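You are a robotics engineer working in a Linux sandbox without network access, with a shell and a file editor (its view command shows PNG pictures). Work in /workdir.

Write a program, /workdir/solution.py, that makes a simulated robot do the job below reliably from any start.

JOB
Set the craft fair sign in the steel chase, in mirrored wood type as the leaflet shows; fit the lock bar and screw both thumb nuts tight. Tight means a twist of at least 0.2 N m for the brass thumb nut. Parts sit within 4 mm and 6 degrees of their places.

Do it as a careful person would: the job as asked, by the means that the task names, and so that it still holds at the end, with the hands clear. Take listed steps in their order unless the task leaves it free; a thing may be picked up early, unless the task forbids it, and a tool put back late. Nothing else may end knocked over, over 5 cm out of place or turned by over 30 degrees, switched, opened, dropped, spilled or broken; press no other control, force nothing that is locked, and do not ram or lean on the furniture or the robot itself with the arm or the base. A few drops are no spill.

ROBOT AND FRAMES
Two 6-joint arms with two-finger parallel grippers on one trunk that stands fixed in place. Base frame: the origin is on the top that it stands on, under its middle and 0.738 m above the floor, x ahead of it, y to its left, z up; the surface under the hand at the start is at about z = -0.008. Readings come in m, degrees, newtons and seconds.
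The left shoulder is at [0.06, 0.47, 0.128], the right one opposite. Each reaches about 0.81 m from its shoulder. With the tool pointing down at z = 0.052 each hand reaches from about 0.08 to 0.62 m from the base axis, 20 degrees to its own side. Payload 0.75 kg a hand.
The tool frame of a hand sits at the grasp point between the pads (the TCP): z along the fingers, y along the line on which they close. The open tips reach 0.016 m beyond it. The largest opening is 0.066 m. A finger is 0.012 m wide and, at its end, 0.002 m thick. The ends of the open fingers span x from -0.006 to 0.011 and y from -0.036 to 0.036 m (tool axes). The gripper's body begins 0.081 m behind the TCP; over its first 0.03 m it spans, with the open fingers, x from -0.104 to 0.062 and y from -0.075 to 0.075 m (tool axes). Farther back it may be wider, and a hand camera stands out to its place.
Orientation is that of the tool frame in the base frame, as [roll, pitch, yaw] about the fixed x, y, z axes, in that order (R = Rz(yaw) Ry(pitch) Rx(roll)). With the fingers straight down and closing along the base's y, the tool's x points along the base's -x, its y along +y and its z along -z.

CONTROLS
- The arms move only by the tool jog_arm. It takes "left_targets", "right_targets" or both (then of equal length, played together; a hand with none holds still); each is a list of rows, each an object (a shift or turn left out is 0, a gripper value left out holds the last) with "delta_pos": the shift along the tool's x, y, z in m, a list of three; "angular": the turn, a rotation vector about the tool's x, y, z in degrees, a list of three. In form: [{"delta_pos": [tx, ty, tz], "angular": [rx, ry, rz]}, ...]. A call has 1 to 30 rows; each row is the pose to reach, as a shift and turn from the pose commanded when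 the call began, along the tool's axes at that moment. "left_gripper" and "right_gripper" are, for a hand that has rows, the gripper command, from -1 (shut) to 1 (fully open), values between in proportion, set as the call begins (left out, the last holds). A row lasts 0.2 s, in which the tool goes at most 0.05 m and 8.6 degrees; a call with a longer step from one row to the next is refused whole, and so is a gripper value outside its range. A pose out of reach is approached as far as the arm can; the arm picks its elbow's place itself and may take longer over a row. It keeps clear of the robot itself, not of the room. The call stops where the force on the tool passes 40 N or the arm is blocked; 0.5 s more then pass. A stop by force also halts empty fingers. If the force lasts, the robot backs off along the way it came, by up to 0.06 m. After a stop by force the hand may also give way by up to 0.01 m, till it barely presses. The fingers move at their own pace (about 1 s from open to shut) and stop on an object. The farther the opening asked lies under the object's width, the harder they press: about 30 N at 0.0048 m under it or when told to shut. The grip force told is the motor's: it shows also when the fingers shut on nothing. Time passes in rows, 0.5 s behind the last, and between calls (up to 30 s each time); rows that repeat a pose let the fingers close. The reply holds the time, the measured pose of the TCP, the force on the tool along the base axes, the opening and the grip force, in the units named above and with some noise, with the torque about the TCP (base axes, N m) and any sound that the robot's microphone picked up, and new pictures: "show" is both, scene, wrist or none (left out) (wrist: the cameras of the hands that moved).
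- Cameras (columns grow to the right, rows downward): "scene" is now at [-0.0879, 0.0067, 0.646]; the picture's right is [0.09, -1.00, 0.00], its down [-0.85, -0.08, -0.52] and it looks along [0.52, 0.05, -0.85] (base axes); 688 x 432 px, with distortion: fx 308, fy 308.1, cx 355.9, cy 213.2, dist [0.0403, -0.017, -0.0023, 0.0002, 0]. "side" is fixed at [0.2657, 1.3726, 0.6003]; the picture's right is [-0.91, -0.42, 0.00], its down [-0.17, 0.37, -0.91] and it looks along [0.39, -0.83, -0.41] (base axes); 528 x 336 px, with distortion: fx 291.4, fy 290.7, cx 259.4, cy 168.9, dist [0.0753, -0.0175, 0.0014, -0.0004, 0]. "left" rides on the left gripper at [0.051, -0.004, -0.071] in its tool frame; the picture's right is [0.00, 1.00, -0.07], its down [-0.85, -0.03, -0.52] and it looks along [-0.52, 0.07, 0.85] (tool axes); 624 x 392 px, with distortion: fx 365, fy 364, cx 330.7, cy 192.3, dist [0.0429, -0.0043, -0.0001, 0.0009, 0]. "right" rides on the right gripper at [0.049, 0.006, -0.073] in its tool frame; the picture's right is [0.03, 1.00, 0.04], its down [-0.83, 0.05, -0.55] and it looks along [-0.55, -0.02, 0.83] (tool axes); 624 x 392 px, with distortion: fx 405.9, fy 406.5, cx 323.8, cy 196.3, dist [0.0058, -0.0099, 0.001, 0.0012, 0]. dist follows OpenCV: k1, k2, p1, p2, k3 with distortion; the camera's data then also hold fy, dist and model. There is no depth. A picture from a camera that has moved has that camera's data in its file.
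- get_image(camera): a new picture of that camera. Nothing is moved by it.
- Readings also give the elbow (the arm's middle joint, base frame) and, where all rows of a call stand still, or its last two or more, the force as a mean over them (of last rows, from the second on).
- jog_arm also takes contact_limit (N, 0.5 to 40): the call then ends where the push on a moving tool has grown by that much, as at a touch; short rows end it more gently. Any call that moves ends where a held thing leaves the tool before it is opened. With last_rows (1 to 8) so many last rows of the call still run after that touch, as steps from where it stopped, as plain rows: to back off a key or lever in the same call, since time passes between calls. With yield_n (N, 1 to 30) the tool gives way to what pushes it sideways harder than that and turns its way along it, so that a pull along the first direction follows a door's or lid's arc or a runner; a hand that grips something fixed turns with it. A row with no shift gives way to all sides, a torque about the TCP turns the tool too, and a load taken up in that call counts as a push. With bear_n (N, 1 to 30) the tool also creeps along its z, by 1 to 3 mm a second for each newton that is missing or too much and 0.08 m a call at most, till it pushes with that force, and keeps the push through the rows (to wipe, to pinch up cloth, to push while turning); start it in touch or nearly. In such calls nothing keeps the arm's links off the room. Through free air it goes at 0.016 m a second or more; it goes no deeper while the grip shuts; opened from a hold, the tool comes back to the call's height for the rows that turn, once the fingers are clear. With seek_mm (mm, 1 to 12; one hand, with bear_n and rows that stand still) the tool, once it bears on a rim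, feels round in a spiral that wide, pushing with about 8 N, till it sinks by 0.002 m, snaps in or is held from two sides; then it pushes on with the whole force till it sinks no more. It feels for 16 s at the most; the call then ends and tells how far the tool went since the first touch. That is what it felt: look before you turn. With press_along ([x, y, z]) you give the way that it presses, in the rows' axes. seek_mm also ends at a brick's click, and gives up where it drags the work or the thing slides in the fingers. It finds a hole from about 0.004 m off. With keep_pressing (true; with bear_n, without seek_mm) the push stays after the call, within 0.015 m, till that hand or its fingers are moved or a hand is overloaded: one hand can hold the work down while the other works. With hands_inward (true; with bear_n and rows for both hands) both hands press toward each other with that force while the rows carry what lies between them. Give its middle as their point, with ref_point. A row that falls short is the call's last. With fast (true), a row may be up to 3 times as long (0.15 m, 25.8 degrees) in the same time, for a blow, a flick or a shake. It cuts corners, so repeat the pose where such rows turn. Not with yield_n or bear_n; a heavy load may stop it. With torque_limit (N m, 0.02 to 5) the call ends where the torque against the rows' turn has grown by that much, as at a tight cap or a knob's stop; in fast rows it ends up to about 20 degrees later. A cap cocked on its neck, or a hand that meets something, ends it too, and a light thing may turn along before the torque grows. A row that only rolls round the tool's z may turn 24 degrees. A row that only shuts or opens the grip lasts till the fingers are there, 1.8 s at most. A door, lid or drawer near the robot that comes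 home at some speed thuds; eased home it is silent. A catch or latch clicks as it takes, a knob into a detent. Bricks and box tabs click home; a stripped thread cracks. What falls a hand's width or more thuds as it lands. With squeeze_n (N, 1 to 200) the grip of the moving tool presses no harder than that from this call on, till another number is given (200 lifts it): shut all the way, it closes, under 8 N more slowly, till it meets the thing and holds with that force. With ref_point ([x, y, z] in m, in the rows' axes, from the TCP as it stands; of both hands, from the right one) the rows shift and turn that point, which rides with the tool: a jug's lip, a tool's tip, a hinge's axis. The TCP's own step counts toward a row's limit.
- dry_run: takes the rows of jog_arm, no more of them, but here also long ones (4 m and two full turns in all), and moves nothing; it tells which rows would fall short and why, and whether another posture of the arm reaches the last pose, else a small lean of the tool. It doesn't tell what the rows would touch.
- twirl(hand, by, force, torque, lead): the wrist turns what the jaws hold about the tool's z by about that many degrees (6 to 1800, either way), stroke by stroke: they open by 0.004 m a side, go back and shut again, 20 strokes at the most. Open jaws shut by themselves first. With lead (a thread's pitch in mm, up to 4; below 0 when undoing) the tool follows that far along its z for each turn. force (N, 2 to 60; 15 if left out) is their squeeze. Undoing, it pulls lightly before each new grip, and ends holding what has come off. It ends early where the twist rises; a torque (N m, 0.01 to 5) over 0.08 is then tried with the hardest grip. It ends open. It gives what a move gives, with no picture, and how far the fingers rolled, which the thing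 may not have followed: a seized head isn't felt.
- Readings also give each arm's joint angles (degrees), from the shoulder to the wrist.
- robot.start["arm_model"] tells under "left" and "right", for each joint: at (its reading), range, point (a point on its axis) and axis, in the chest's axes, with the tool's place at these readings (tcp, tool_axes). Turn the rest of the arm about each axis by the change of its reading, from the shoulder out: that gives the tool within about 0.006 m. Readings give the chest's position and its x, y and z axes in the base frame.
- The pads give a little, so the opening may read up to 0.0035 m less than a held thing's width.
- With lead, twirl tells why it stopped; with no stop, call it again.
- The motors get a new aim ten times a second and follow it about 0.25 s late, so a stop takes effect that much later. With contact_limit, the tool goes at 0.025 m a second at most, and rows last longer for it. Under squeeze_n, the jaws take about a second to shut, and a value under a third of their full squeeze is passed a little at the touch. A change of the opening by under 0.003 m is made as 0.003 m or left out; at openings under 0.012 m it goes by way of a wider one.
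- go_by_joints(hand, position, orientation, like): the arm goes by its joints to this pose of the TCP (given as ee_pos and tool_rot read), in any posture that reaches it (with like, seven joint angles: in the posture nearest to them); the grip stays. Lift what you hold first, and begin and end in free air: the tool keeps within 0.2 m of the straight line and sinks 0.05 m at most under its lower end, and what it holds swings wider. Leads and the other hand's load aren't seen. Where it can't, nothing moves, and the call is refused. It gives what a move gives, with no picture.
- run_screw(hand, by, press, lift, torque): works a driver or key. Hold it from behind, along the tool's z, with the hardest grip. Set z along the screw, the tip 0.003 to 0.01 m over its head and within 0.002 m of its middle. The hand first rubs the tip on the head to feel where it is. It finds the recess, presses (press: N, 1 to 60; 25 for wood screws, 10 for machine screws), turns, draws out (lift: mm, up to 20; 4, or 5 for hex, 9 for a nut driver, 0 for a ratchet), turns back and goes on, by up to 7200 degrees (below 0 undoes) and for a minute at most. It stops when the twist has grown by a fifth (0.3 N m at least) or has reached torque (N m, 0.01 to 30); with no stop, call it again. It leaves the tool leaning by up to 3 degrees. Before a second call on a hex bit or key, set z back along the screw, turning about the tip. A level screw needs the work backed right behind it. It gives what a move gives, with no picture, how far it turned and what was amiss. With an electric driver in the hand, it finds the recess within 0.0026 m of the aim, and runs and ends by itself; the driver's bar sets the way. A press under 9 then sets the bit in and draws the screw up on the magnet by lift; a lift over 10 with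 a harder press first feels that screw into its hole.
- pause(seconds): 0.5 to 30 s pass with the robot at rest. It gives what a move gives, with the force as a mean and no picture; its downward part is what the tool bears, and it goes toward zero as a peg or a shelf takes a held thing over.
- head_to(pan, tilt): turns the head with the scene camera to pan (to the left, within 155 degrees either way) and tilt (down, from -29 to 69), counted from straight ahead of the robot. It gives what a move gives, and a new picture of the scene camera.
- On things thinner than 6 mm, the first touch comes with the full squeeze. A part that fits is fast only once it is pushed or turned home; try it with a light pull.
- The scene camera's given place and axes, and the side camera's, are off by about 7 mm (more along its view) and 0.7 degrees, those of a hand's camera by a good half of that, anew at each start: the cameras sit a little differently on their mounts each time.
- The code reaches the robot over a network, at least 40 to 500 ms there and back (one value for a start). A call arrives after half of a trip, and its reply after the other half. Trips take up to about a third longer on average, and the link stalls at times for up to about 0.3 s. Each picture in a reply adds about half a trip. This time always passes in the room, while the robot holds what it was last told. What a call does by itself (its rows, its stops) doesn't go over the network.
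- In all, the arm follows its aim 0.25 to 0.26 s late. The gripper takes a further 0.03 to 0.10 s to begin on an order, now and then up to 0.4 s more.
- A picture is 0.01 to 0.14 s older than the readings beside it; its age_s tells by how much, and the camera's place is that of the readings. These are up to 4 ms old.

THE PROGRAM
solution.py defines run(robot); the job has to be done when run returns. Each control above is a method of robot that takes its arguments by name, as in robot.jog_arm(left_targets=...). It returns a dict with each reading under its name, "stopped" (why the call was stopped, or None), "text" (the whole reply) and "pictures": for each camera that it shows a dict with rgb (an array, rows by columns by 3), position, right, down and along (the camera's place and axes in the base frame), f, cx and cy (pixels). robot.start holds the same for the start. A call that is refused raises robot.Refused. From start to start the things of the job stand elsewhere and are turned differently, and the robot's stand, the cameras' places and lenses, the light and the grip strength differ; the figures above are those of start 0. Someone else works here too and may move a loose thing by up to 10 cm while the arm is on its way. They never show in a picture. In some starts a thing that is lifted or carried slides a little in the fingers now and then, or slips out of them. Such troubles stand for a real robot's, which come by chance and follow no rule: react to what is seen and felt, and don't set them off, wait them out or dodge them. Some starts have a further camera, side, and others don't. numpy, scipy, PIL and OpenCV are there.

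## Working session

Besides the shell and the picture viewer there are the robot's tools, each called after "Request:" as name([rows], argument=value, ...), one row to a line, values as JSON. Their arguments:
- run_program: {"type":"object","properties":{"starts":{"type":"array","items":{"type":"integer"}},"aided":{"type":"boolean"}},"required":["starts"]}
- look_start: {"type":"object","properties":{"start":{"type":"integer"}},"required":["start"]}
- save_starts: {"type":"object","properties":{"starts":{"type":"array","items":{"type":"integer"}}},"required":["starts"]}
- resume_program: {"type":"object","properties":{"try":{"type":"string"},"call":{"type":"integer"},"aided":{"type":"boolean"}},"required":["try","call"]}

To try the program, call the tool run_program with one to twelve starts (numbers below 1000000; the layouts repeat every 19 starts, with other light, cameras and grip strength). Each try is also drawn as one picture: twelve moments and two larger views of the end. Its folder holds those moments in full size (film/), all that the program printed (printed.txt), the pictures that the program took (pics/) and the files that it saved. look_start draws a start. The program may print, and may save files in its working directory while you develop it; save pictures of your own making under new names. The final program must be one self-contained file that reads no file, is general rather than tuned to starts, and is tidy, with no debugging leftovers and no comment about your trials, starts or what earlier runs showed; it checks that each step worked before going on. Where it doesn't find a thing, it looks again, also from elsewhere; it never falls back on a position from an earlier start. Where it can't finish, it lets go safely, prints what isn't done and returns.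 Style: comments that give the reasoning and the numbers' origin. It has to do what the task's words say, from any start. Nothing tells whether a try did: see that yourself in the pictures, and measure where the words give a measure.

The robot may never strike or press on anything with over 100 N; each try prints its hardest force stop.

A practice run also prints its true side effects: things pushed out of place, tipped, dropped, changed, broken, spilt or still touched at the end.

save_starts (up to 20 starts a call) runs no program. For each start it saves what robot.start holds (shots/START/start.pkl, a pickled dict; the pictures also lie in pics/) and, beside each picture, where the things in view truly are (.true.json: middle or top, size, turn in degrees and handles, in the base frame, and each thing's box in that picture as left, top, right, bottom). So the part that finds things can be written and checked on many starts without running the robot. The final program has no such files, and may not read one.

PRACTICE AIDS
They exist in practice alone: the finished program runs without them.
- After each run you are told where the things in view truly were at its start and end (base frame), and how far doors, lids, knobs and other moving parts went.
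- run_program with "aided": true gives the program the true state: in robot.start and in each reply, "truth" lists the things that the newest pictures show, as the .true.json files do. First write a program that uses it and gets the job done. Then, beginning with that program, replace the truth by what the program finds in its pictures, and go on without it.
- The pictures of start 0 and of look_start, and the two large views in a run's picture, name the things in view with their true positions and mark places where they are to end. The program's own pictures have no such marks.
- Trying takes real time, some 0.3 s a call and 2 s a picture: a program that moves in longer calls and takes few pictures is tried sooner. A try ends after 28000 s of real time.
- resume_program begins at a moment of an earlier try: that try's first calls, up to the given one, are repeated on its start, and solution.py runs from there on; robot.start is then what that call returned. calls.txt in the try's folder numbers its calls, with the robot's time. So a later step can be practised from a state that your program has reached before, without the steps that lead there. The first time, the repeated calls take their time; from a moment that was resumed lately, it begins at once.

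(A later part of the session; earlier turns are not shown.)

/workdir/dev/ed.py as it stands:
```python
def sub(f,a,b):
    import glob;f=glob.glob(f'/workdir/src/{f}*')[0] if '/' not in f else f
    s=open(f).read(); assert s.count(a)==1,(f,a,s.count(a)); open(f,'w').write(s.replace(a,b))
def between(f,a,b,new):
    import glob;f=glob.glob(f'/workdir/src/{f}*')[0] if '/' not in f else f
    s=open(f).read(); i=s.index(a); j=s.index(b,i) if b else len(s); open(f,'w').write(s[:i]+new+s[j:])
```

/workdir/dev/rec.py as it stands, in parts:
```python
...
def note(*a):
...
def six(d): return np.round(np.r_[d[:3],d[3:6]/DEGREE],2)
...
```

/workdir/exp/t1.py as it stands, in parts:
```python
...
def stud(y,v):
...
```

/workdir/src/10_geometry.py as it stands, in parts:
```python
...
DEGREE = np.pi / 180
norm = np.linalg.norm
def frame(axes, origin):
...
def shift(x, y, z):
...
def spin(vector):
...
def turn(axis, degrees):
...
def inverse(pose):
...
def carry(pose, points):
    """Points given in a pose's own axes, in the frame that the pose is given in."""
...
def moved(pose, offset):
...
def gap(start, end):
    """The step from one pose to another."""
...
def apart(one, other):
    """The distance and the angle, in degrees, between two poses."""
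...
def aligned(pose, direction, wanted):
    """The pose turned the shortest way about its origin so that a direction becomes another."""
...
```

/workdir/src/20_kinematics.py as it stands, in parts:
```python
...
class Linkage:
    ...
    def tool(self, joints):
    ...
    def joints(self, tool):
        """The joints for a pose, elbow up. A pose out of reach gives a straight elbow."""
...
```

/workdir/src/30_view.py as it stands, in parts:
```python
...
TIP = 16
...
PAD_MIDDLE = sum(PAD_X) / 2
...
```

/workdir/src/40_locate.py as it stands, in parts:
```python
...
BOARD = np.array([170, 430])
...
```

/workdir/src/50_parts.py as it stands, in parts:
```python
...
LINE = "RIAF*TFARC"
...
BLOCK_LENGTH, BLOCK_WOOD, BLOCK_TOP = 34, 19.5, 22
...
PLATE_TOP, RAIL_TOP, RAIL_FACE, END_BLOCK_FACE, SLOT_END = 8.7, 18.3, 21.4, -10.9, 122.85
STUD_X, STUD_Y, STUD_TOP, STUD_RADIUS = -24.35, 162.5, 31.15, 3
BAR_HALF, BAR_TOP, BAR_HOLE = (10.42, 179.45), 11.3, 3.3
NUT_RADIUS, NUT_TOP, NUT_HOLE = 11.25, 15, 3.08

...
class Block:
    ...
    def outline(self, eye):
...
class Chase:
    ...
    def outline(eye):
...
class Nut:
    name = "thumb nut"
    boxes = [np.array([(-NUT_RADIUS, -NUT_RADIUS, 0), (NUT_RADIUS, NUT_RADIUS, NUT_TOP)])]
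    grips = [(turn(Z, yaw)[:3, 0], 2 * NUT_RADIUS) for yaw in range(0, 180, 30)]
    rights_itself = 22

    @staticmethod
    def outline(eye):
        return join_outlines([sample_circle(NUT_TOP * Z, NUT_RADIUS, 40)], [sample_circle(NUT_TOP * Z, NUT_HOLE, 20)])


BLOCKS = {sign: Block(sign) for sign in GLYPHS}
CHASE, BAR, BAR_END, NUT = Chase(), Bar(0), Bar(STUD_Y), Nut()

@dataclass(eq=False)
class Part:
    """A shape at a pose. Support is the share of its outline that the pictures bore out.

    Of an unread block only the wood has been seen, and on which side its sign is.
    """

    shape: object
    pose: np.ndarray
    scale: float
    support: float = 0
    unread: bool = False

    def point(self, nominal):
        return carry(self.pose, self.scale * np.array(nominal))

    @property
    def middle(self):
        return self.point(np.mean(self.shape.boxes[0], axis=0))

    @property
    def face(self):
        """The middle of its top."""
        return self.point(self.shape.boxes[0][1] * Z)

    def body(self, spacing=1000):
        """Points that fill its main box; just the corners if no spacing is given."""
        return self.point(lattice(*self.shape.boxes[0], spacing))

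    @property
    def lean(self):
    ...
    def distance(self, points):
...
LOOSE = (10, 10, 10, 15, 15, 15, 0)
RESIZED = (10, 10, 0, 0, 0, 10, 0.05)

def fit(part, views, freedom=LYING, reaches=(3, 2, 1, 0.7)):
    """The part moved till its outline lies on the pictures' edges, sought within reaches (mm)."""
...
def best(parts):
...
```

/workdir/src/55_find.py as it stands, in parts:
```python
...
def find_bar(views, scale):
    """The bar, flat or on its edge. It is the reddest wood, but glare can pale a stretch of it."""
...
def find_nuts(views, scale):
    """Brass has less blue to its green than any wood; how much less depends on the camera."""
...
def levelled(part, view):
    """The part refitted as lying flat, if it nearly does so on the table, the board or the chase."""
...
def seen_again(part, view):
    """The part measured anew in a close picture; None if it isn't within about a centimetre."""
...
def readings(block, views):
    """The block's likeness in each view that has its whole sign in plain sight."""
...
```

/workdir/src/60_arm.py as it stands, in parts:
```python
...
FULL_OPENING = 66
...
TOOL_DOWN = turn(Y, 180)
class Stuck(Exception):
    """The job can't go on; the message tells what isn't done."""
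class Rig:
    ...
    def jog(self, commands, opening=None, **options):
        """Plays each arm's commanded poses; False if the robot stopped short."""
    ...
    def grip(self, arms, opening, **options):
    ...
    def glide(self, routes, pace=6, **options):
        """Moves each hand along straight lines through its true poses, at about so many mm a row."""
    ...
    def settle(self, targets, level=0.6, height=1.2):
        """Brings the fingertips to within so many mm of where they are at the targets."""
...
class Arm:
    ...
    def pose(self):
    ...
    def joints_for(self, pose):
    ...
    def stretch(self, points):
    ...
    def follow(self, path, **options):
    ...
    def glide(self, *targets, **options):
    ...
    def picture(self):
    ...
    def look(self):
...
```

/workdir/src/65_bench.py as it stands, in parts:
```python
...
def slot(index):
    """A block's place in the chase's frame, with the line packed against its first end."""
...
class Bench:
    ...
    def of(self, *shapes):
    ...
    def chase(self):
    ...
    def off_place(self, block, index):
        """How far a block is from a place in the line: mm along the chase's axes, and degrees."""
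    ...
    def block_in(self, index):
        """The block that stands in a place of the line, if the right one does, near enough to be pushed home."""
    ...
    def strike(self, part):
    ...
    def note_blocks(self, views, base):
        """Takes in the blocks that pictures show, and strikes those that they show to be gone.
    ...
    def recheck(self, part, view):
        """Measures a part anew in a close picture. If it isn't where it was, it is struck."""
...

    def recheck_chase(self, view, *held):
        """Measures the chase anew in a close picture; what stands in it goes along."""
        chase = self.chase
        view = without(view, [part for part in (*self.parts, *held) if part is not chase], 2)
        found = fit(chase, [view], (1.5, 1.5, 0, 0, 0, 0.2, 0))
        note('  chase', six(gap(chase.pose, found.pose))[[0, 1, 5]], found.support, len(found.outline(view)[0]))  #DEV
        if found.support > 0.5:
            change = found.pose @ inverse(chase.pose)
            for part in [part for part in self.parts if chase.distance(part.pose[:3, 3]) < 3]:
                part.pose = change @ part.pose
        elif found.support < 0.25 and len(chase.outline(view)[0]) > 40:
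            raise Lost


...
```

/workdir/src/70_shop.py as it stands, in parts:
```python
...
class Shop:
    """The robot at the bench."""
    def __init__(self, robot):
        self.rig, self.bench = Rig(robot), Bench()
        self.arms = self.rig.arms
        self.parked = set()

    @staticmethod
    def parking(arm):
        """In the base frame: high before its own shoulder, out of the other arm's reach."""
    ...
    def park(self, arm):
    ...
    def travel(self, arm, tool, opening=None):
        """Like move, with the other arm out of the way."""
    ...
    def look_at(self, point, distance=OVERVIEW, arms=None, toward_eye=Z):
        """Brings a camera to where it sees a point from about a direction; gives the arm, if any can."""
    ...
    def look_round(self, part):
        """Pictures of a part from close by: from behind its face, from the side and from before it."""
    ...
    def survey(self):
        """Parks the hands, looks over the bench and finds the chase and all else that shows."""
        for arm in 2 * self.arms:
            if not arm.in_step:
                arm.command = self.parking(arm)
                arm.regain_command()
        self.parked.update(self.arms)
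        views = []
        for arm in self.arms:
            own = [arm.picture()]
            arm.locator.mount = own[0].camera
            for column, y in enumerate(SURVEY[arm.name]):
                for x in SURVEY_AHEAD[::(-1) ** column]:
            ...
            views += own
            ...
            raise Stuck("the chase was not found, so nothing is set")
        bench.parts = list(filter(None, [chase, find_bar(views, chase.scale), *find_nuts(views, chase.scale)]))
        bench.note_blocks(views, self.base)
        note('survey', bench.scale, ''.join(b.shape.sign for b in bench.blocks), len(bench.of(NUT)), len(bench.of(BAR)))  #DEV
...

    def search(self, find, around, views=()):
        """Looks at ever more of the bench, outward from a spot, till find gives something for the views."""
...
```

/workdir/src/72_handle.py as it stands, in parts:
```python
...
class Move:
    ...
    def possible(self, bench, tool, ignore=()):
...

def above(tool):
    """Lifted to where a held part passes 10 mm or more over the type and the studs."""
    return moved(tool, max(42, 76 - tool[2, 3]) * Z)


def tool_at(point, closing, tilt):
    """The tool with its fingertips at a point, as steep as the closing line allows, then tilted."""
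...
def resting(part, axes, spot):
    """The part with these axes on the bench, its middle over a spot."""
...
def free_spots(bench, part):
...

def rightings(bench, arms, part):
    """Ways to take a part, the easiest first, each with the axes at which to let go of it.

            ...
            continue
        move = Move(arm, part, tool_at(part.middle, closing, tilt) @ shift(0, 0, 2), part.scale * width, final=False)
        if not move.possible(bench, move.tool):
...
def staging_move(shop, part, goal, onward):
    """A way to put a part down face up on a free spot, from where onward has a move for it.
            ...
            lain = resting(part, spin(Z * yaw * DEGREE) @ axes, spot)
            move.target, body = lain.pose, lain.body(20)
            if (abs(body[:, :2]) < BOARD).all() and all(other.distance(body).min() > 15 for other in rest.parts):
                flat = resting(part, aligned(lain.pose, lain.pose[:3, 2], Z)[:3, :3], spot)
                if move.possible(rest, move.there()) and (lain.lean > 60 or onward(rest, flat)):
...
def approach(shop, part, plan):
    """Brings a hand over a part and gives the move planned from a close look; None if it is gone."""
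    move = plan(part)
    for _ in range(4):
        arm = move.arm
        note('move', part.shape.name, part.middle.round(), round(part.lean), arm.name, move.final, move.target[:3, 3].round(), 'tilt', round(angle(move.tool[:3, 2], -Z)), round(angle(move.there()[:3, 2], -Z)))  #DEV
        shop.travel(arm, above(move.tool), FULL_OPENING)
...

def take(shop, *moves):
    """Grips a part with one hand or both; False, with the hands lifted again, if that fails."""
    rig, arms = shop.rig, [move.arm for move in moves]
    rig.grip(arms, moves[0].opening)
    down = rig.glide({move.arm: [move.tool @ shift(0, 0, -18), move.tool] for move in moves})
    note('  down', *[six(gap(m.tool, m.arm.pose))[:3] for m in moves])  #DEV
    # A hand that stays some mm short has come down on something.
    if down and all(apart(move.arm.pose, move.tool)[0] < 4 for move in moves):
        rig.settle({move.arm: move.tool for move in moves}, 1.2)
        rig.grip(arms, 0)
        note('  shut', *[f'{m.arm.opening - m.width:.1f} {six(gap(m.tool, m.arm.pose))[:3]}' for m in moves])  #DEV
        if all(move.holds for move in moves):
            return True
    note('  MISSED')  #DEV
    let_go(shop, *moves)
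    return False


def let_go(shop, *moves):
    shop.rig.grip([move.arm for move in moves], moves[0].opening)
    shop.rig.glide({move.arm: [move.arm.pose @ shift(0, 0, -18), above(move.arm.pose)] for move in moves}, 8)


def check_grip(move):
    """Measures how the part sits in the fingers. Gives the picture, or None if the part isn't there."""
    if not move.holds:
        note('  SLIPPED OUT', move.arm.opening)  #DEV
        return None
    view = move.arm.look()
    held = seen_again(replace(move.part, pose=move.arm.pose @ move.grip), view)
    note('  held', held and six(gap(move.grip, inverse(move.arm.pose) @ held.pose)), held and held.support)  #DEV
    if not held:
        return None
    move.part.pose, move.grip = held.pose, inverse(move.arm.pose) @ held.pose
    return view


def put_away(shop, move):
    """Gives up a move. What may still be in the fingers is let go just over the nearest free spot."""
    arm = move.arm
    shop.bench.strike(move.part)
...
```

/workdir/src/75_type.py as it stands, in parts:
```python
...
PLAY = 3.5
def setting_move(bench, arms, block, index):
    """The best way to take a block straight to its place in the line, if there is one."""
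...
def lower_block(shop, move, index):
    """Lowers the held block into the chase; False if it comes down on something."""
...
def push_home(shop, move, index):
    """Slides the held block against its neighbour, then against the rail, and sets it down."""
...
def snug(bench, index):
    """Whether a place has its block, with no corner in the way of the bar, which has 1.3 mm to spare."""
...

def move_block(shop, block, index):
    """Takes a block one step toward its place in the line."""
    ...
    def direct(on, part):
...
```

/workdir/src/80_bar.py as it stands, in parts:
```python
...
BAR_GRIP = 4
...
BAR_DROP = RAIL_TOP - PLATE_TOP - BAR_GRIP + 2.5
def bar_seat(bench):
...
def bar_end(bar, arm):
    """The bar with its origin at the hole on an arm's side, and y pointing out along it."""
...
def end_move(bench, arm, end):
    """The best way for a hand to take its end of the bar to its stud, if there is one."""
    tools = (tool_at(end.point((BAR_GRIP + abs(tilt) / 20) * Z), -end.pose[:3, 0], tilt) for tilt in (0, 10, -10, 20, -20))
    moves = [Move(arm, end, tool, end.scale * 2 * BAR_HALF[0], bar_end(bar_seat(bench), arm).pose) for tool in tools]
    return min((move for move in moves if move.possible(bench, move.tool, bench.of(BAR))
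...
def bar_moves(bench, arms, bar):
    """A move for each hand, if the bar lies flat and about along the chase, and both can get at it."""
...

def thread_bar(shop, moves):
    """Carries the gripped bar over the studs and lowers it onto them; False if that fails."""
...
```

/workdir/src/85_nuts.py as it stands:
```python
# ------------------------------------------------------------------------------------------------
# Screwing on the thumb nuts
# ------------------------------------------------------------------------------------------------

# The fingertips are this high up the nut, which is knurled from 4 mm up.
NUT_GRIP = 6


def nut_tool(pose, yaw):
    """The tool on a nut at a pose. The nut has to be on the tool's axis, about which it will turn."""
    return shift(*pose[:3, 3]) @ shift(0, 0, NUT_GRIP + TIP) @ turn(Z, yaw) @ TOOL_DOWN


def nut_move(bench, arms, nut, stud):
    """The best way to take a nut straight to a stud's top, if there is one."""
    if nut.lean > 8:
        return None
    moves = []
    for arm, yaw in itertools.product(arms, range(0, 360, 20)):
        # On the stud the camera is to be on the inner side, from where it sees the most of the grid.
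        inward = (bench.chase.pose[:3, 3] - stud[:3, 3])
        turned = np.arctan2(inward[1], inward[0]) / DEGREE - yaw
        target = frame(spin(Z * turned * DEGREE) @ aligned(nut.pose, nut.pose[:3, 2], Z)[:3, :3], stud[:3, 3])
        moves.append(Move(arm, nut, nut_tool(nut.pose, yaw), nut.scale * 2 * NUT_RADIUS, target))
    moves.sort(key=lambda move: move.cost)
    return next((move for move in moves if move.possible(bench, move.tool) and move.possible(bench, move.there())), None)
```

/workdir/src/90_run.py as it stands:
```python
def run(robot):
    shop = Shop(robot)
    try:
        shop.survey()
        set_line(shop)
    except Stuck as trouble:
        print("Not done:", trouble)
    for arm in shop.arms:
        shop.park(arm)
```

```bash
cd /workdir
python3 - <<'E'
exec(open('dev/ed.py').read())
# ---- Move
between('72','@dataclass\nclass Move','    @property\n    def holds','''@dataclass(eq=False)
class Move:
    """A way to take a part: the tool's pose and the part's width there, and the part's pose to be.

    If that is in the chase, the chase is given too.
    """

    arm: Arm
    part: Part
    tool: np.ndarray
    width: float
    target: np.ndarray = None
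    chase: Part = None

    def __post_init__(self):
        # The part's pose in the tool frame: as planned at first, later as seen.
        self.grip = inverse(self.tool) @ self.part.pose
        self.seat = self.chase and inverse(self.chase.pose) @ self.target
        self.opening = self.width + 12

    def there(self, offset=0):
        """The tool's pose that holds the part at its target, or shifted from it."""
        return moved(self.target, offset) @ inverse(self.grip)

    @property
    def error(self):
        """How far the held part is from its target."""
        return gap(self.target, self.arm.pose @ self.grip)[:3]

''')
sub('72',', part.scale * width, final=False)',', part.scale * width)')
sub('72','arm.name, move.final,','arm.name, bool(move.chase),')
between('72','def take(',None,'''def take(shop, *moves):
    """Grips a part with one hand or both; False, with the hands lifted again, if that fails."""
    rig, arms = shop.rig, [move.arm for move in moves]
    rig.grip(arms, moves[0].opening)
    down = rig.glide({move.arm: [move.tool @ shift(0, 0, -18), move.tool] for move in moves})
    note('  down', *[six(gap(m.tool, m.arm.pose))[:3] for m in moves])  #DEV
    # A hand that stays some mm short has come down on something.
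    if down and all(apart(move.arm.pose, move.tool)[0] < 4 for move in moves):
        rig.settle({move.arm: move.tool for move in moves}, 1.2)
        rig.grip(arms, 0)
        note('  shut', *[f'{m.arm.opening - m.width:.1f} {six(gap(m.tool, m.arm.pose))[:3]} {rig.reply[m.arm.name + "_grasp_force"]}' for m in moves])  #DEV
        if all(move.holds for move in moves):
            shop.held = moves
            return True
    note('  MISSED')  #DEV
    let_go(shop, *moves)
    return False


def let_go(shop, *moves):
    shop.held = ()
    shop.rig.grip([move.arm for move in moves], max(move.opening for move in moves))
    shop.rig.glide({move.arm: [move.arm.pose @ shift(0, 0, -18), above(move.arm.pose)] for move in moves}, 8)


def check_grip(shop, move):
    """Measures the part in the fingers, and the chase in the same picture; False if it isn't held."""
    if not move.holds:
        note('  SLIPPED OUT', move.arm.opening)  #DEV
        return False
    view = move.arm.look()
    held = seen_again(replace(move.part, pose=move.arm.pose @ move.grip), view)
    note('  held', held and six(gap(move.grip, inverse(move.arm.pose) @ held.pose)), held and held.support)  #DEV
    if not held:
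        return False
    move.part.pose, move.grip = held.pose, inverse(move.arm.pose) @ held.pose
    if move.chase:
        shop.bench.recheck_chase(view, move.part)
        move.target = move.chase.pose @ move.seat
    return True


def bring(shop, move):
    """Carries the gripped part to above its target; False if it got out of hand on the way."""
    shop.bench.strike(move.part)
    lifted = move.arm.glide(above(move.tool), pace=8) and move.holds
    return lifted and shop.travel(move.arm, above(move.there())) and check_grip(shop, move)


def slip_on(shop, moves, rise, depth):
    """Lowers each hand's hole by depth over its stud, whose top is rise above the move's target.

    The studs' chamfer takes up 1 mm. Under pressure the soft joints would jump by more than that,
    so a part that lands on a stud's top is lifted again for a new aim.
    """
    rig = shop.rig
    for attempt in range(12):
        rig.glide({move.arm: [move.there((rise + 3.5) * Z)] for move in moves}, 4)
        if not all(check_grip(shop, move) for move in moves):
            return False
        # From the fourth try on the aim spirals outward, in case the pictures mislead.
        aside = 0.4 * np.sqrt(max(0, attempt - 2)) * turn(Z, 137 * attempt)[:3, 0]
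        rig.settle({move.arm: move.there(aside + (rise + 2) * Z) for move in moves}, 0.45)
        note('  over stud', *[m.error - rise * Z for m in moves])  #DEV
        rig.glide({move.arm: [moved(move.arm.pose, aside + (rise - depth) * Z - move.error)] for move in moves}, 2)
        note('  on stud', *[m.error - rise * Z for m in moves])  #DEV
        # A part that was pushed up in the fingers would pass for one that sank.
        if not all(check_grip(shop, move) for move in moves if move.error[2] < rise - 2.3):
            return False
        moves = [move for move in moves if move.error[2] > rise - 2.3 or norm(move.error[:2]) > 3]
        if not moves:
            return True
    return False


def release(shop, move):
    """Lets go of a part at its target and looks where it has come to lie; gives the picture."""
    let_go(shop, move)
    part, view = move.part, move.arm.look()
    part.pose = move.target
    if move.chase:
        shop.bench.recheck_chase(view, part)
    else:
        upright = max((*part.pose[:3, :3].T, *-part.pose[:3, :3].T), key=lambda axis: axis[2])
        part.pose = resting(part, aligned(part.pose, upright, Z)[:3, :3], part.middle * (1, 1, 0)).pose
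    if not part.unread:
        shop.bench.recheck(part, view)
    note('  placed', part in shop.bench.parts, six(gap(move.target, part.pose)))  #DEV
    return view


def stage(shop, move):
    if take(shop, move) and bring(shop, move):
        move.arm.glide(move.there(0.5 * Z), pace=4)
        release(shop, move)


def fetch(shop, part, goal, direct):
    """Grips a part for the move that direct gives for it, and gives that move.

    If there is none, the part is put down where there will be one, and None is given.
    """
    move = approach(shop, part, lambda: direct(shop.bench, part) or staging_move(shop, part, goal, direct))
    if move and not move.chase:
        stage(shop, move)
    return move if move and move.chase and take(shop, move) else None


def put_away(shop):
    """Frees the hands after a move that failed. What is still in them is let go just over the bench."""
    moves, bench = shop.held, shop.bench
    if not moves:
        return
    note('  PUT AWAY', [m.arm.opening for m in moves])  #DEV
    for move in moves:
        bench.strike(move.part)
    shop.rig.glide({move.arm: [above(move.arm.pose, 0)] for move in moves})
    if all(move.arm.opening < 6 for move in moves):
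        shop.held = ()
        return
    if len(moves) == 2:
        shop.rig.glide({move.arm: [above(move.tool), moved(move.tool, 2 * Z)] for move in moves})
    else:
        move, spots = moves[0], free_spots(bench, moves[0].part)
        for spot in spots[np.argsort(norm(spots - move.arm.pose[:3, 3], axis=1))]:
            lain = resting(move.part, (move.arm.pose @ move.grip)[:3, :3], spot + 2 * Z)
            move.target = lain.pose
            if lies_free(bench, lain) and move.possible(bench, move.there()):
                shop.travel(move.arm, above(move.there()))
                move.arm.glide(move.there(), pace=4)
                break
    let_go(shop, *moves)
''')
sub('72','''def above(tool):
    """Lifted to where a held part passes 10 mm or more over the type and the studs."""
    return moved(tool, max(42, 76 - tool[2, 3]) * Z)''','''def above(tool, least=42):
    """Lifted to where a held part passes 10 mm or more over the type and the studs."""
    return moved(tool, max(least, 76 - tool[2, 3]) * Z)''')
sub('72','''def rightings(''','''def lies_free(bench, part):
    body = part.body(20)
    return (abs(body[:, :2]) < BOARD).all() and all(other.distance(body).min() > 15 for other in bench.parts)


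def rightings(''')
sub('72','''            move.target, body = lain.pose, lain.body(20)
            if (abs(body[:, :2]) < BOARD).all() and all(other.distance(body).min() > 15 for other in rest.parts):
''','''            move.target = lain.pose
            if lies_free(rest, lain):
''')
sub('72','''    move = plan(part)
    for _''','''    move = plan()
    for _''')
sub('72','move = plan(part)','move = plan()')
sub('70','''        self.parked = set()
''','''        self.parked = set()
        # The moves whose part is in the fingers.
        self.held = ()
''')
# ---- type
between('75','def move_block',None,'''def look_closer(shop, block):
    """From afar, how a block leans or lies can't be told for sure. Gives it as seen from close by."""
    if block.lean < 8 or not isinstance(block.shape, Block):
        return block
    views = shop.look_round(block)
    shop.bench.strike(block)
    shop.bench.note_blocks(views, shop.base)
    return next((other for other in shop.bench.of(block.shape) if norm(other.middle - block.middle) < 20), None)


def in_the_way(bench, block, index):
    """What lies where a block has to come down, if anything does."""
    landing = replace(block, pose=moved(bench.place(index), bench.chase.pose[:3, :3] @ (-PLAY, -PLAY, 0)))
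    others = (part for part in bench.parts if part not in (bench.chase, block, *bench.line[:index]))
    return next((part for part in others if part.distance(landing.body(6)).min() < 1), None)


def set_block(shop, index):
    """Takes the next step toward having a place of the line filled."""
    bench = shop.bench
    shape, place = BLOCKS[LINE[index]], bench.place(index)[:3, 3]

    def loose(_views=()):
        line = bench.line
        return [block for block in bench.of(shape) if block not in line]

    block = standing = bench.block_in(index)
    if not standing:
        # Of two like letters, a dropped one has to be found first: it may lie in the way.
        shop.search(lambda views: len(bench.of(shape)) >= LINE.count(shape.sign) and loose(), shop.last_spot)
        if not loose():
            raise Stuck(f"the {shape.name} was not found")
        block = min(loose(), key=lambda block: norm(block.middle - place))
        if obstacle := in_the_way(bench, block, index):
            note('IN THE WAY', obstacle.shape.name)  #DEV
            obstacle = look_closer(shop, obstacle)
            if move := obstacle and approach(shop, obstacle, lambda: staging_move(shop, obstacle, place, lambda *_: True)):
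                stage(shop, move)
            return
    block = look_closer(shop, block)
    move = block and fetch(shop, block, place, lambda on, part: setting_move(on, shop.arms, part, index))
    if move and (bench.block_in(index) is block or bring(shop, move) and lower_block(shop, move, index)):
        push_home(shop, move, index)
        view = release(shop, move)
        for neighbour in filter(None, bench.line[max(0, index - 2):index]):
            if readings(neighbour, [view]):
                bench.recheck(neighbour, view)
        note('  off', index, *[bench.off_place(b, k) for k, b in enumerate(bench.line) if b and index - 2 <= k <= index])  #DEV


def inspect_line(shop):
    """Measures each block of the line once more; a later one may have pushed it."""
    bench = shop.bench
    for group in np.array_split(np.arange(len(LINE)), 3):
        if arm := shop.look_at(bench.chase.point(slot(group[1]) + BLOCK_TOP * Z), 190):
            view = arm.look()
            bench.recheck_chase(view)
            for block in filter(None, [bench.block_in(index) for index in group]):
                bench.recheck(block, view)
    note('inspected', *[b and bench.off_place(b, k) for k, b in enumerate(bench.line)])  #DEV


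def set_line(shop):
    inspected = False
    for _ in range(45):
        index = next((index for index in range(len(LINE)) if not snug(shop.bench, index)), None)
        if index is not None:
            set_block(shop, index)
            put_away(shop)
        elif inspected:
            return
        else:
            inspect_line(shop)
        inspected = index is None
    raise Stuck("the type would not go into the chase")
''')
# ---- bar
sub('80','''bar_end(bar_seat(bench), arm).pose) for tool in tools]''','''seat.pose, bench.chase) for tool in tools]''')
sub('80','''    tools = (tool_at(end''','''    seat = bar_end(bar_seat(bench), arm)
    tools = (tool_at(end''')
between('80','def thread_bar',None,'''def bar_fitted(bench):
    return any(norm(bar.middle - bar_seat(bench).middle) < 2 for bar in bench.of(BAR))


def approach_bar(shop, moves):
    """Brings both hands over the bar and gives their moves from a close look; None if it is gone."""
    # From their parking places the hands can't cross.
    for arm in shop.arms:
        shop.park(arm)
    for move in moves:
        shop.move(move.arm, above(move.tool), FULL_OPENING)
    closer = []
    for move in moves:
        view = move.arm.look()
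        end = seen_again(move.part, view)
        note('  end', end and six(gap(move.part.pose, end.pose)), end and end.support)  #DEV
        closer.append(end and end_move(shop.bench, move.arm, levelled(end, view)))
    return closer if all(closer) else None


def thread_bar(shop, moves):
    """Carries the gripped bar over the studs and lowers it onto them; False if that fails."""
    rig, rise = shop.rig, shop.bench.scale * (STUD_TOP - PLATE_TOP)
    if not (rig.glide({move.arm: [above(move.tool), move.there((rise + 20) * Z)] for move in moves})
            and all(check_grip(shop, move) for move in moves) and slip_on(shop, moves, rise, 5)):
        return False
    rig.glide({move.arm: [move.there(BAR_DROP * Z)] for move in moves}, 2)
    note('  down', *[m.error for m in moves])  #DEV
    return all(move.error[2] < BAR_DROP + 4 for move in moves)


def bar_height(shop, move):
    """How far one end of the bar on the studs is over the plate; None if it isn't there."""
    view = move.arm.look()
    shop.bench.recheck_chase(view, bar_seat(shop.bench))
    seat = bar_end(bar_seat(shop.bench), move.arm)
    end = best(fit(replace(seat, pose=moved(seat.pose, height * Z)), [view], ON_STUD) for height in range(0, 25, 4))
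    note('  seated', six(gap(seat.pose, end.pose)), end.support)  #DEV
    return end.pose[2, 3] - seat.pose[2, 3] if end.support > 0.5 else None


def press_bar(shop, moves):
    """Presses down a bar that hangs on the studs, with shut fingers 22 mm inside each stud."""
    ends = {move.arm: bar_end(bar_seat(shop.bench), move.arm) for move in moves}
    tools = {move.arm: move.there(ends[move.arm].point((-2, -22, BAR_TOP - BAR_GRIP - 3)) - move.target[:3, 3]) for move in moves}
    shop.rig.grip(shop.arms, 0)
    shop.rig.glide({arm: [above(tool), tool] for arm, tool in tools.items()}, 3)
    shop.rig.glide({arm: [above(tool)] for arm, tool in tools.items()})
    shop.rig.grip(shop.arms, FULL_OPENING)


def fit_bar(shop):
    """Takes the next step toward having the bar on the studs."""
    bench = shop.bench
    if not bench.of(BAR):
        bench.parts += filter(None, [shop.search(lambda views: find_bar(views, bench.scale), shop.last_spot)])
    if not bench.of(BAR):
        raise Stuck("the lock bar was not found")
    bar = bench.of(BAR)[0]

    def both_hands(on, part):
        return bar_moves(on, shop.arms, part)

    if not (moves := both_hands(bench, bar)):
        if move := approach(shop, bar, lambda: staging_move(shop, bar, bar_seat(bench).middle, both_hands)):
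            stage(shop, move)
        return
    moves = approach_bar(shop, moves)
    bench.strike(bar)
    if moves and take(shop, *moves) and thread_bar(shop, moves):
        let_go(shop, *moves)
        for _ in range(3):
            heights = [bar_height(shop, move) for move in moves]
            if None in heights:
                break
            if max(heights) < 2:
                bench.note(bar_seat(bench))
                break
            press_bar(shop, moves)
''')
sub('50','RESIZED = ','ON_STUD = (0.4, 0.4, 4, 1, 1, 0.2, 0)\nRESIZED = ')
open('src/85_nuts.py','w').write('''# ------------------------------------------------------------------------------------------------
# Screwing on the thumb nuts
# ------------------------------------------------------------------------------------------------

# The fingertips are this high up the nut, which is knurled from 4 mm up.
NUT_GRIP = 4
# The nut drops this far over the stud before its thread takes. From there it has some seven turns
# to go, of a mm each.
THREAD_START = 4.2
# The hand rolls from -175 to 175 degrees.
STROKE = 300
# The twist is read from the wrist's motor, with up to 0.09 N m of friction and 0.04 of noise in it.
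# So a nut is turned to FIRM if the fingers hold that much, and at TIGHT it has the 0.2 N m asked for.
FIRM, TIGHT = 0.42, 0.33


def stud_top(bench, side):
    return bench.chase.point((STUD_X, side * STUD_Y, STUD_TOP))


def nut_on(bench, side):
    """The nut that sits on a stud, if one does."""
    offsets = {nut: nut.pose[:3, 3] - stud_top(bench, side) for nut in bench.of(NUT)}
    return next((nut for nut, offset in offsets.items() if norm(offset[:2]) < 3 and offset[2] < -1), None)


def nut_tool(nut, yaw):
    """The tool on a nut. The nut has to be on the tool's axis, about which it will turn."""
    return shift(*nut.pose[:3, 3]) @ shift(0, 0, NUT_GRIP + TIP) @ turn(Z, yaw) @ TOOL_DOWN


def nut_move(bench, arms, nut, side):
    """The best way to take a nut straight onto a stud, if there is one."""
    if nut.lean > 8:
        return None
    # Over the stud the camera is to be on the inner side, from where it sees the end of the chase.
    inward = -side * bench.chase.pose[:3, 1]
    moves = []
    for arm, yaw in itertools.product(arms, range(0, 360, 20)):
        axes = spin(Z * (np.arctan2(inward[1], inward[0]) + (180 - yaw) * DEGREE)) @ aligned(nut.pose, nut.pose[:3, 2], Z)[:3, :3]
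        target = frame(axes, stud_top(bench, side) - THREAD_START * Z)
        moves.append(Move(arm, nut, nut_tool(nut, yaw), nut.scale * NUT_WIDTH, target, bench.chase))
    moves.sort(key=lambda move: move.cost)
    return next((move for move in moves if move.possible(bench, move.tool) and move.possible(bench, move.there())), None)


def put_nut_on(shop, side):
    """Takes the next step toward having a nut on a stud."""
    bench, top = shop.bench, stud_top(shop.bench, side)

    def loose(views=()):
        for nut in find_nuts(views[-1:], bench.scale):
            if all(other.distance(nut.middle) > 5 for other in bench.of(NUT)):
                bench.note(nut)
        return [nut for nut in bench.of(NUT) if nut is not nut_on(bench, -side)]

    if not shop.search(loose, shop.last_spot):
        raise Stuck("a thumb nut was not found")
    nut = min(loose(), key=lambda nut: norm(nut.middle - top) - norm(nut.middle - stud_top(bench, -side)))
    move = fetch(shop, nut, top, lambda on, part: nut_move(on, shop.arms, part, side))
    if move and bring(shop, move) and slip_on(shop, [move], THREAD_START, THREAD_START):
        release(shop, move)


def roll(arm, degrees, step, opening, **options):
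    """Sets the fingers, then rolls the hand by up to step degrees a row; False if it is stopped."""
    count = int(abs(degrees) / step) + 1
    return arm.rig.jog({arm: [arm.command @ turn(Z, degrees * row / count) for row in range(count + 1)]}, opening, **options)


def pull_tight(move):
    """Turns the gripped nut about its own axis in small steps; gives the greatest twist that was read."""
    arm, most = move.arm, 0
    axis = shift(*carry(inverse(move.tool), move.part.middle))
    start = (arm.pose @ axis)[:2, 3]
    for _ in range(9):
        turned = arm.rig.jog({arm: [arm.command @ axis @ turn(Z, 5) @ inverse(axis)]})
        most = max(most, arm.rig.reply[f"{arm.name}_moment"][2])
        note('  twist', arm.rig.reply[f"{arm.name}_moment"][2], 'lag', 0.152 * abs(arm.linkage.joints(arm.command)[5] - arm.joints[5]), (arm.pose @ axis)[:2, 3] - start, arm.opening)  #DEV
        # Fingers that slip on the knurl soon roll off the nut.
        if not turned or most >= FIRM or norm((arm.pose @ axis)[:2, 3] - start) > 2:
            break
    return most


def screw_down(shop, side):
    """Runs the nut on a stud down, stroke by stroke, and tightens it; True if it is tight."""
    rig, bench, nut = shop.rig, shop.bench, nut_on(shop.bench, side)
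    arm = min(shop.arms, key=lambda arm: arm.stretch(nut.middle))
    wound_back = STROKE / 2 + arm.linkage.sense * arm.joints_for(nut_tool(nut, 0))[5]
    move = Move(arm, nut, nut_tool(nut, wound_back), nut.scale * NUT_WIDTH)
    shop.travel(arm, above(move.tool), move.opening)
    arm.look()
    arm.glide(move.tool, pace=4)
    bears, twists = False, []
    for _ in range(20):
        view = arm.look()
        bench.recheck_chase(view)
        if not bench.recheck(nut, view) or not nut_on(bench, side):
            break
        height = nut.pose[2, 3] - bench.scale * (PLATE_TOP + BAR_TOP)
        note('  nut', nut.pose[:2, 3] - stud_top(bench, side)[:2], height, nut.lean)  #DEV
        # The middle of the pads, which hold best there, is not on the axis of the hand.
        move.tool = nut_tool(nut, wound_back) @ shift(-PAD_MIDDLE * bears, 0, 0)
        rig.settle({arm: move.tool}, 0.8)
        rig.grip([arm], 0)
        if not move.holds:
            break
        if bears:
            twists.append(pull_tight(move) if height < 1.5 else 0)
            bears = twists[-1] > 0.2
            if twists[-1] >= FIRM or len(twists) > 2 and max(twists) >= TIGHT:
                break
        else:
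            # A light push makes the thread take.
            arm.follow([arm.joints_for(moved(arm.pose, -1.5 * Z))])
            bears = not roll(arm, STROKE, 10.5, 0, torque_limit=0.12)
            note('  stroke', arm.joints[5], rig.reply[f"{arm.name}_moment"][2], rig.reply[f"{arm.name}_ft_force"], six(gap(move.tool, arm.pose))[:3])  #DEV
        roll(arm, -STROKE / 2 - arm.linkage.sense * arm.joints[5], 23, move.opening)
    let_go(shop, move)
    return max(twists, default=0) >= TIGHT


def screw_nut(shop, side):
    for _ in range(8):
        if not nut_on(shop.bench, side):
            put_nut_on(shop, side)
            put_away(shop)
        elif screw_down(shop, side):
            return
    raise Stuck("a thumb nut would not go on tight")
''')
sub('50','NUT_RADIUS, NUT_TOP, NUT_HOLE = 11.25, 15, 3.08','# The nut\'s width is over the ridges of its knurl; its radius is that of the mean outline.\nNUT_WIDTH, NUT_RADIUS, NUT_TOP, NUT_HOLE = 23.3, 11.25, 15, 3.08')
sub('50','2 * NUT_RADIUS) for yaw','NUT_WIDTH) for yaw')
open('src/90_run.py','w').write('''# ------------------------------------------------------------------------------------------------
# The job
# ------------------------------------------------------------------------------------------------


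def lock_up(shop, tight):
    """Does all that is still to be done, in the leaflet's order. Tight lists the finished studs."""
    for attempt in itertools.count():
        if bar_fitted(shop.bench):
            break
        if attempt == 7:
            raise Stuck("the lock bar would not go on the studs")
        # A bar that didn't go on may have pushed the type, so that is looked over before each try.
        set_line(shop)
        fit_bar(shop)
        put_away(shop)
    for side in (1, -1):
        if side not in tight:
            screw_nut(shop, side)
            tight.append(side)


def run(robot):
    shop, tight = Shop(robot), []
    try:
        for _ in range(4):
            shop.survey()
            try:
                lock_up(shop, tight)
                break
            except Lost:
                note('LOST')  #DEV
                put_away(shop)
        else:
            raise Stuck("the chase doesn't stay where it is seen")
        print("The sign is set, the lock bar is on and both thumb nuts are tight.")
    except (Stuck, robot.Refused) as trouble:
        bench = shop.bench
        placed, bar = (sum(map(bool, bench.line)), bar_fitted(bench)) if bench.of(CHASE) else (0, False)
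        print(f"Not done: {trouble}. {len(LINE) - placed} of {len(LINE)} blocks are not set, "
              f"the lock bar is {'on' if bar else 'not on'}, and {2 - len(tight)} of 2 thumb nuts are not tight.")
    with contextlib.suppress(robot.Refused):
        put_away(shop)
        for arm in shop.arms:
            shop.park(arm)
''')
sub('70','''        bench.parts = list(filter(None, [chase, find_bar(views, chase.scale), *find_nuts(views, chase.scale)]))
''','''        # If the chase has been moved, what was in it has gone along.
        inside = bench.move_chase(chase.pose) if bench.of(CHASE) else [chase]
        bench.parts = list(inside)
        for part in filter(None, [find_bar(views, chase.scale), *find_nuts(views, chase.scale)]):
            if all(other is bench.chase or other.distance(part.middle) > 5 for other in inside):
                bench.note(part)
''')
sub('65','''            change = found.pose @ inverse(chase.pose)
            for part in [part for part in self.parts if chase.distance(part.pose[:3, 3]) < 3]:
                part.pose = change @ part.pose
''','''            self.move_chase(found.pose)
''')
sub('65','''    def recheck_chase(self, view, *held):
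        """Measures the chase anew in a close picture; what stands in it goes along."""''','''    def move_chase(self, pose):
        """Gives the chase a new pose. What stands in it goes along; all these parts are returned."""
        change = pose @ inverse(self.chase.pose)
        inside = [part for part in self.parts if self.chase.distance(part.pose[:3, 3]) < 3]
        for part in inside:
            part.pose = change @ part.pose
        return inside

    def recheck_chase(self, view, *held):
        """Measures the chase anew in a close picture."""''')
E
cat dev/t_plan.py; cat lay.py
```

```text
# plans the whole job on the true layouts, without a robot
exec(open('/workdir/dev/lib.py').read())
NOTES=False
def truth_shop(s):
    class Rb: start=pickle.load(open(f'/workdir/shots/{s}/start.pkl','rb'))
    shop=Shop(Rb);B=truth_board(s)
    if B is None: B=shift(*{1:(350,83,3),5:(365,83,11)}[s])
    for a in shop.arms: a.locator.state[:4]=*B[:3,3],np.arctan2(B[1,0],B[0,0]);a.locator.mount=View(Rb.start['pictures'][a.name],a.reading,66).camera
    T=things(s);sc=[t for t in T if 'chase' in t['name']][0]['size'][0]/.3626;I=inverse(B)
    for t in T:
        n=t['name'];sh=CHASE if 'chase' in n else BAR if 'bar' in n else NUT if 'nut' in n else BLOCKS['*'] if 'flower' in n else BLOCKS[n.split()[1].upper()] if 'letter' in n else None
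        if not sh: continue
        c=carry(I,np.array(t['centre'])*1000);R=(I@turn(Z,t['yaw']+90*(sh in(CHASE,BAR))))[:3,:3]
        if t['tilt']>2:
            out=np.eye(3)[(abs(c[:2])-BOARD).argmax()]*np.sign(c)
            if t['tilt']>80: R=turn(Z,np.degrees(np.arctan2(out[1],out[0]))+(0 if sh is BAR else 30))[:3,:3]
            R=spin(np.cross(Z,out)*t['tilt']*DEGREE)@R
        p=Part(sh,frame(R,0),sc);p.pose[:3,3]=c-p.middle
        if t['tilt']<2: p.pose[2,3]=ground(c)
        shop.bench.parts.append(p)
    return shop
def lay(bench,move):
    part=move.part;part.pose=move.target
    if not move.final:
        upright = max((*part.pose[:3, :3].T, *-part.pose[:3, :3].T), key=lambda axis: axis[2])
        part.pose = resting(part, aligned(part.pose, upright, Z)[:3, :3], part.middle * (1, 1, 0)).pose
    return move.arm.name[0]+''.join(str(round(angle(t[:3,2],-Z)))+'/' for t in (move.tool,move.there())).replace('0/0/','',int(angle(move.tool[:3,2],-Z)<1))+('' if move.final else str(tuple(int(x) for x in part.middle[:2])).replace(' ',''))
if __name__=='__main__':
  for s in map(int,sys.argv[1:] or range(19)):
    shop=truth_shop(s);b=shop.bench;out=[];t0=time.time();tm=0
    for i,sign in enumerate(LINE):
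        line=[b.block_in(k) for k in range(10)];o=sign+':'
        blk=min([x for x in b.of(BLOCKS[sign]) if x not in line],key=lambda x:norm(x.middle-b.place(i)[:3,3]))
        direct=lambda on,p:setting_move(on,shop.arms,p,i)
        for k in range(4):
            t1=time.time()
            try: m=direct(b,blk) or staging_move(shop,blk,b.place(i)[:3,3],direct)
            except Stuck: o+='STUCK%s'%carry(inverse(shop.arms[0].locator.base),blk.middle).round();blk.pose=b.place(i);break
            tm=max(tm,time.time()-t1);o+=lay(b,m)
            if m.final: break
        out.append(o)
    print(s,' '.join(out),'%.0fs max %.1f'%(time.time()-t0,tm))
import json, glob, numpy as np, cv2
def things(s):
    out=[]
    for f in glob.glob(f'shots/{s}/pics/*.true.json'):
        for t in json.load(open(f))['things']:
            if not any(t['name']==o['name'] and t.get('centre')==o.get('centre') for o in out): out.append(t)
    return out
if __name__=='__main__':
    ims=[]
    for s in range(20):
        T=things(s)
        im=np.full((330,600,3),255,np.uint8)
        def P(x,y): return (int(300-y*450),int(325-x*450+10))
        line=f'{s} n={len(T)} '
        for t in T:
            if 'size' not in t: print(t); continue
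            c=t['centre'];a=np.radians(t.get('yaw',0));sx,sy=t['size'][:2]
            pts=[P(c[0]+np.cos(a)*i*sx/2-np.sin(a)*j*sy/2,c[1]+np.sin(a)*i*sx/2+np.cos(a)*j*sy/2) for i,j in((1,1),(1,-1),(-1,-1),(-1,1))]
            cv2.polylines(im,[np.array(pts)],True,(0,0,255) if t.get('tilt',0)>2 else (0,0,0),1)
            if 'block' in t['name']: cv2.putText(im,t['name'].split()[1][0].upper() if 'letter' in t['name'] else '*',(P(*c[:2])[0]-4,P(*c[:2])[1]+4),0,.35,(255,0,0))
            if t['name'] in('steel type chase','lock bar') : line+=f"{t['name'][:4]} {c} {t['size']} {t['yaw']} {t['foot_top_z']}| "
            if t['name']=='flower block': line+=f"fl {t['size']} "
            if t.get('tilt',0)>0: line+=f"\n     TILT {t['name']} {t['tilt']} {c} {t['size']} {t['foot_top_z']} "
        for y in(.47,-.47): cv2.circle(im,P(.06,y),int(.06*450),(0,150,0))
        cv2.putText(im,str(s),(10,30),0,1,(255,0,0),2)
        print(line)
        ims.append(im)
    cv2.imwrite('v/lay.png',np.vstack([np.hstack(ims[i:i+3]) for i in range(0,18,3)]+[np.hstack(ims[18:20]+[ims[0]*0])]))
    print(set(t['name'] for s in range(20) for t in things(s)))
```

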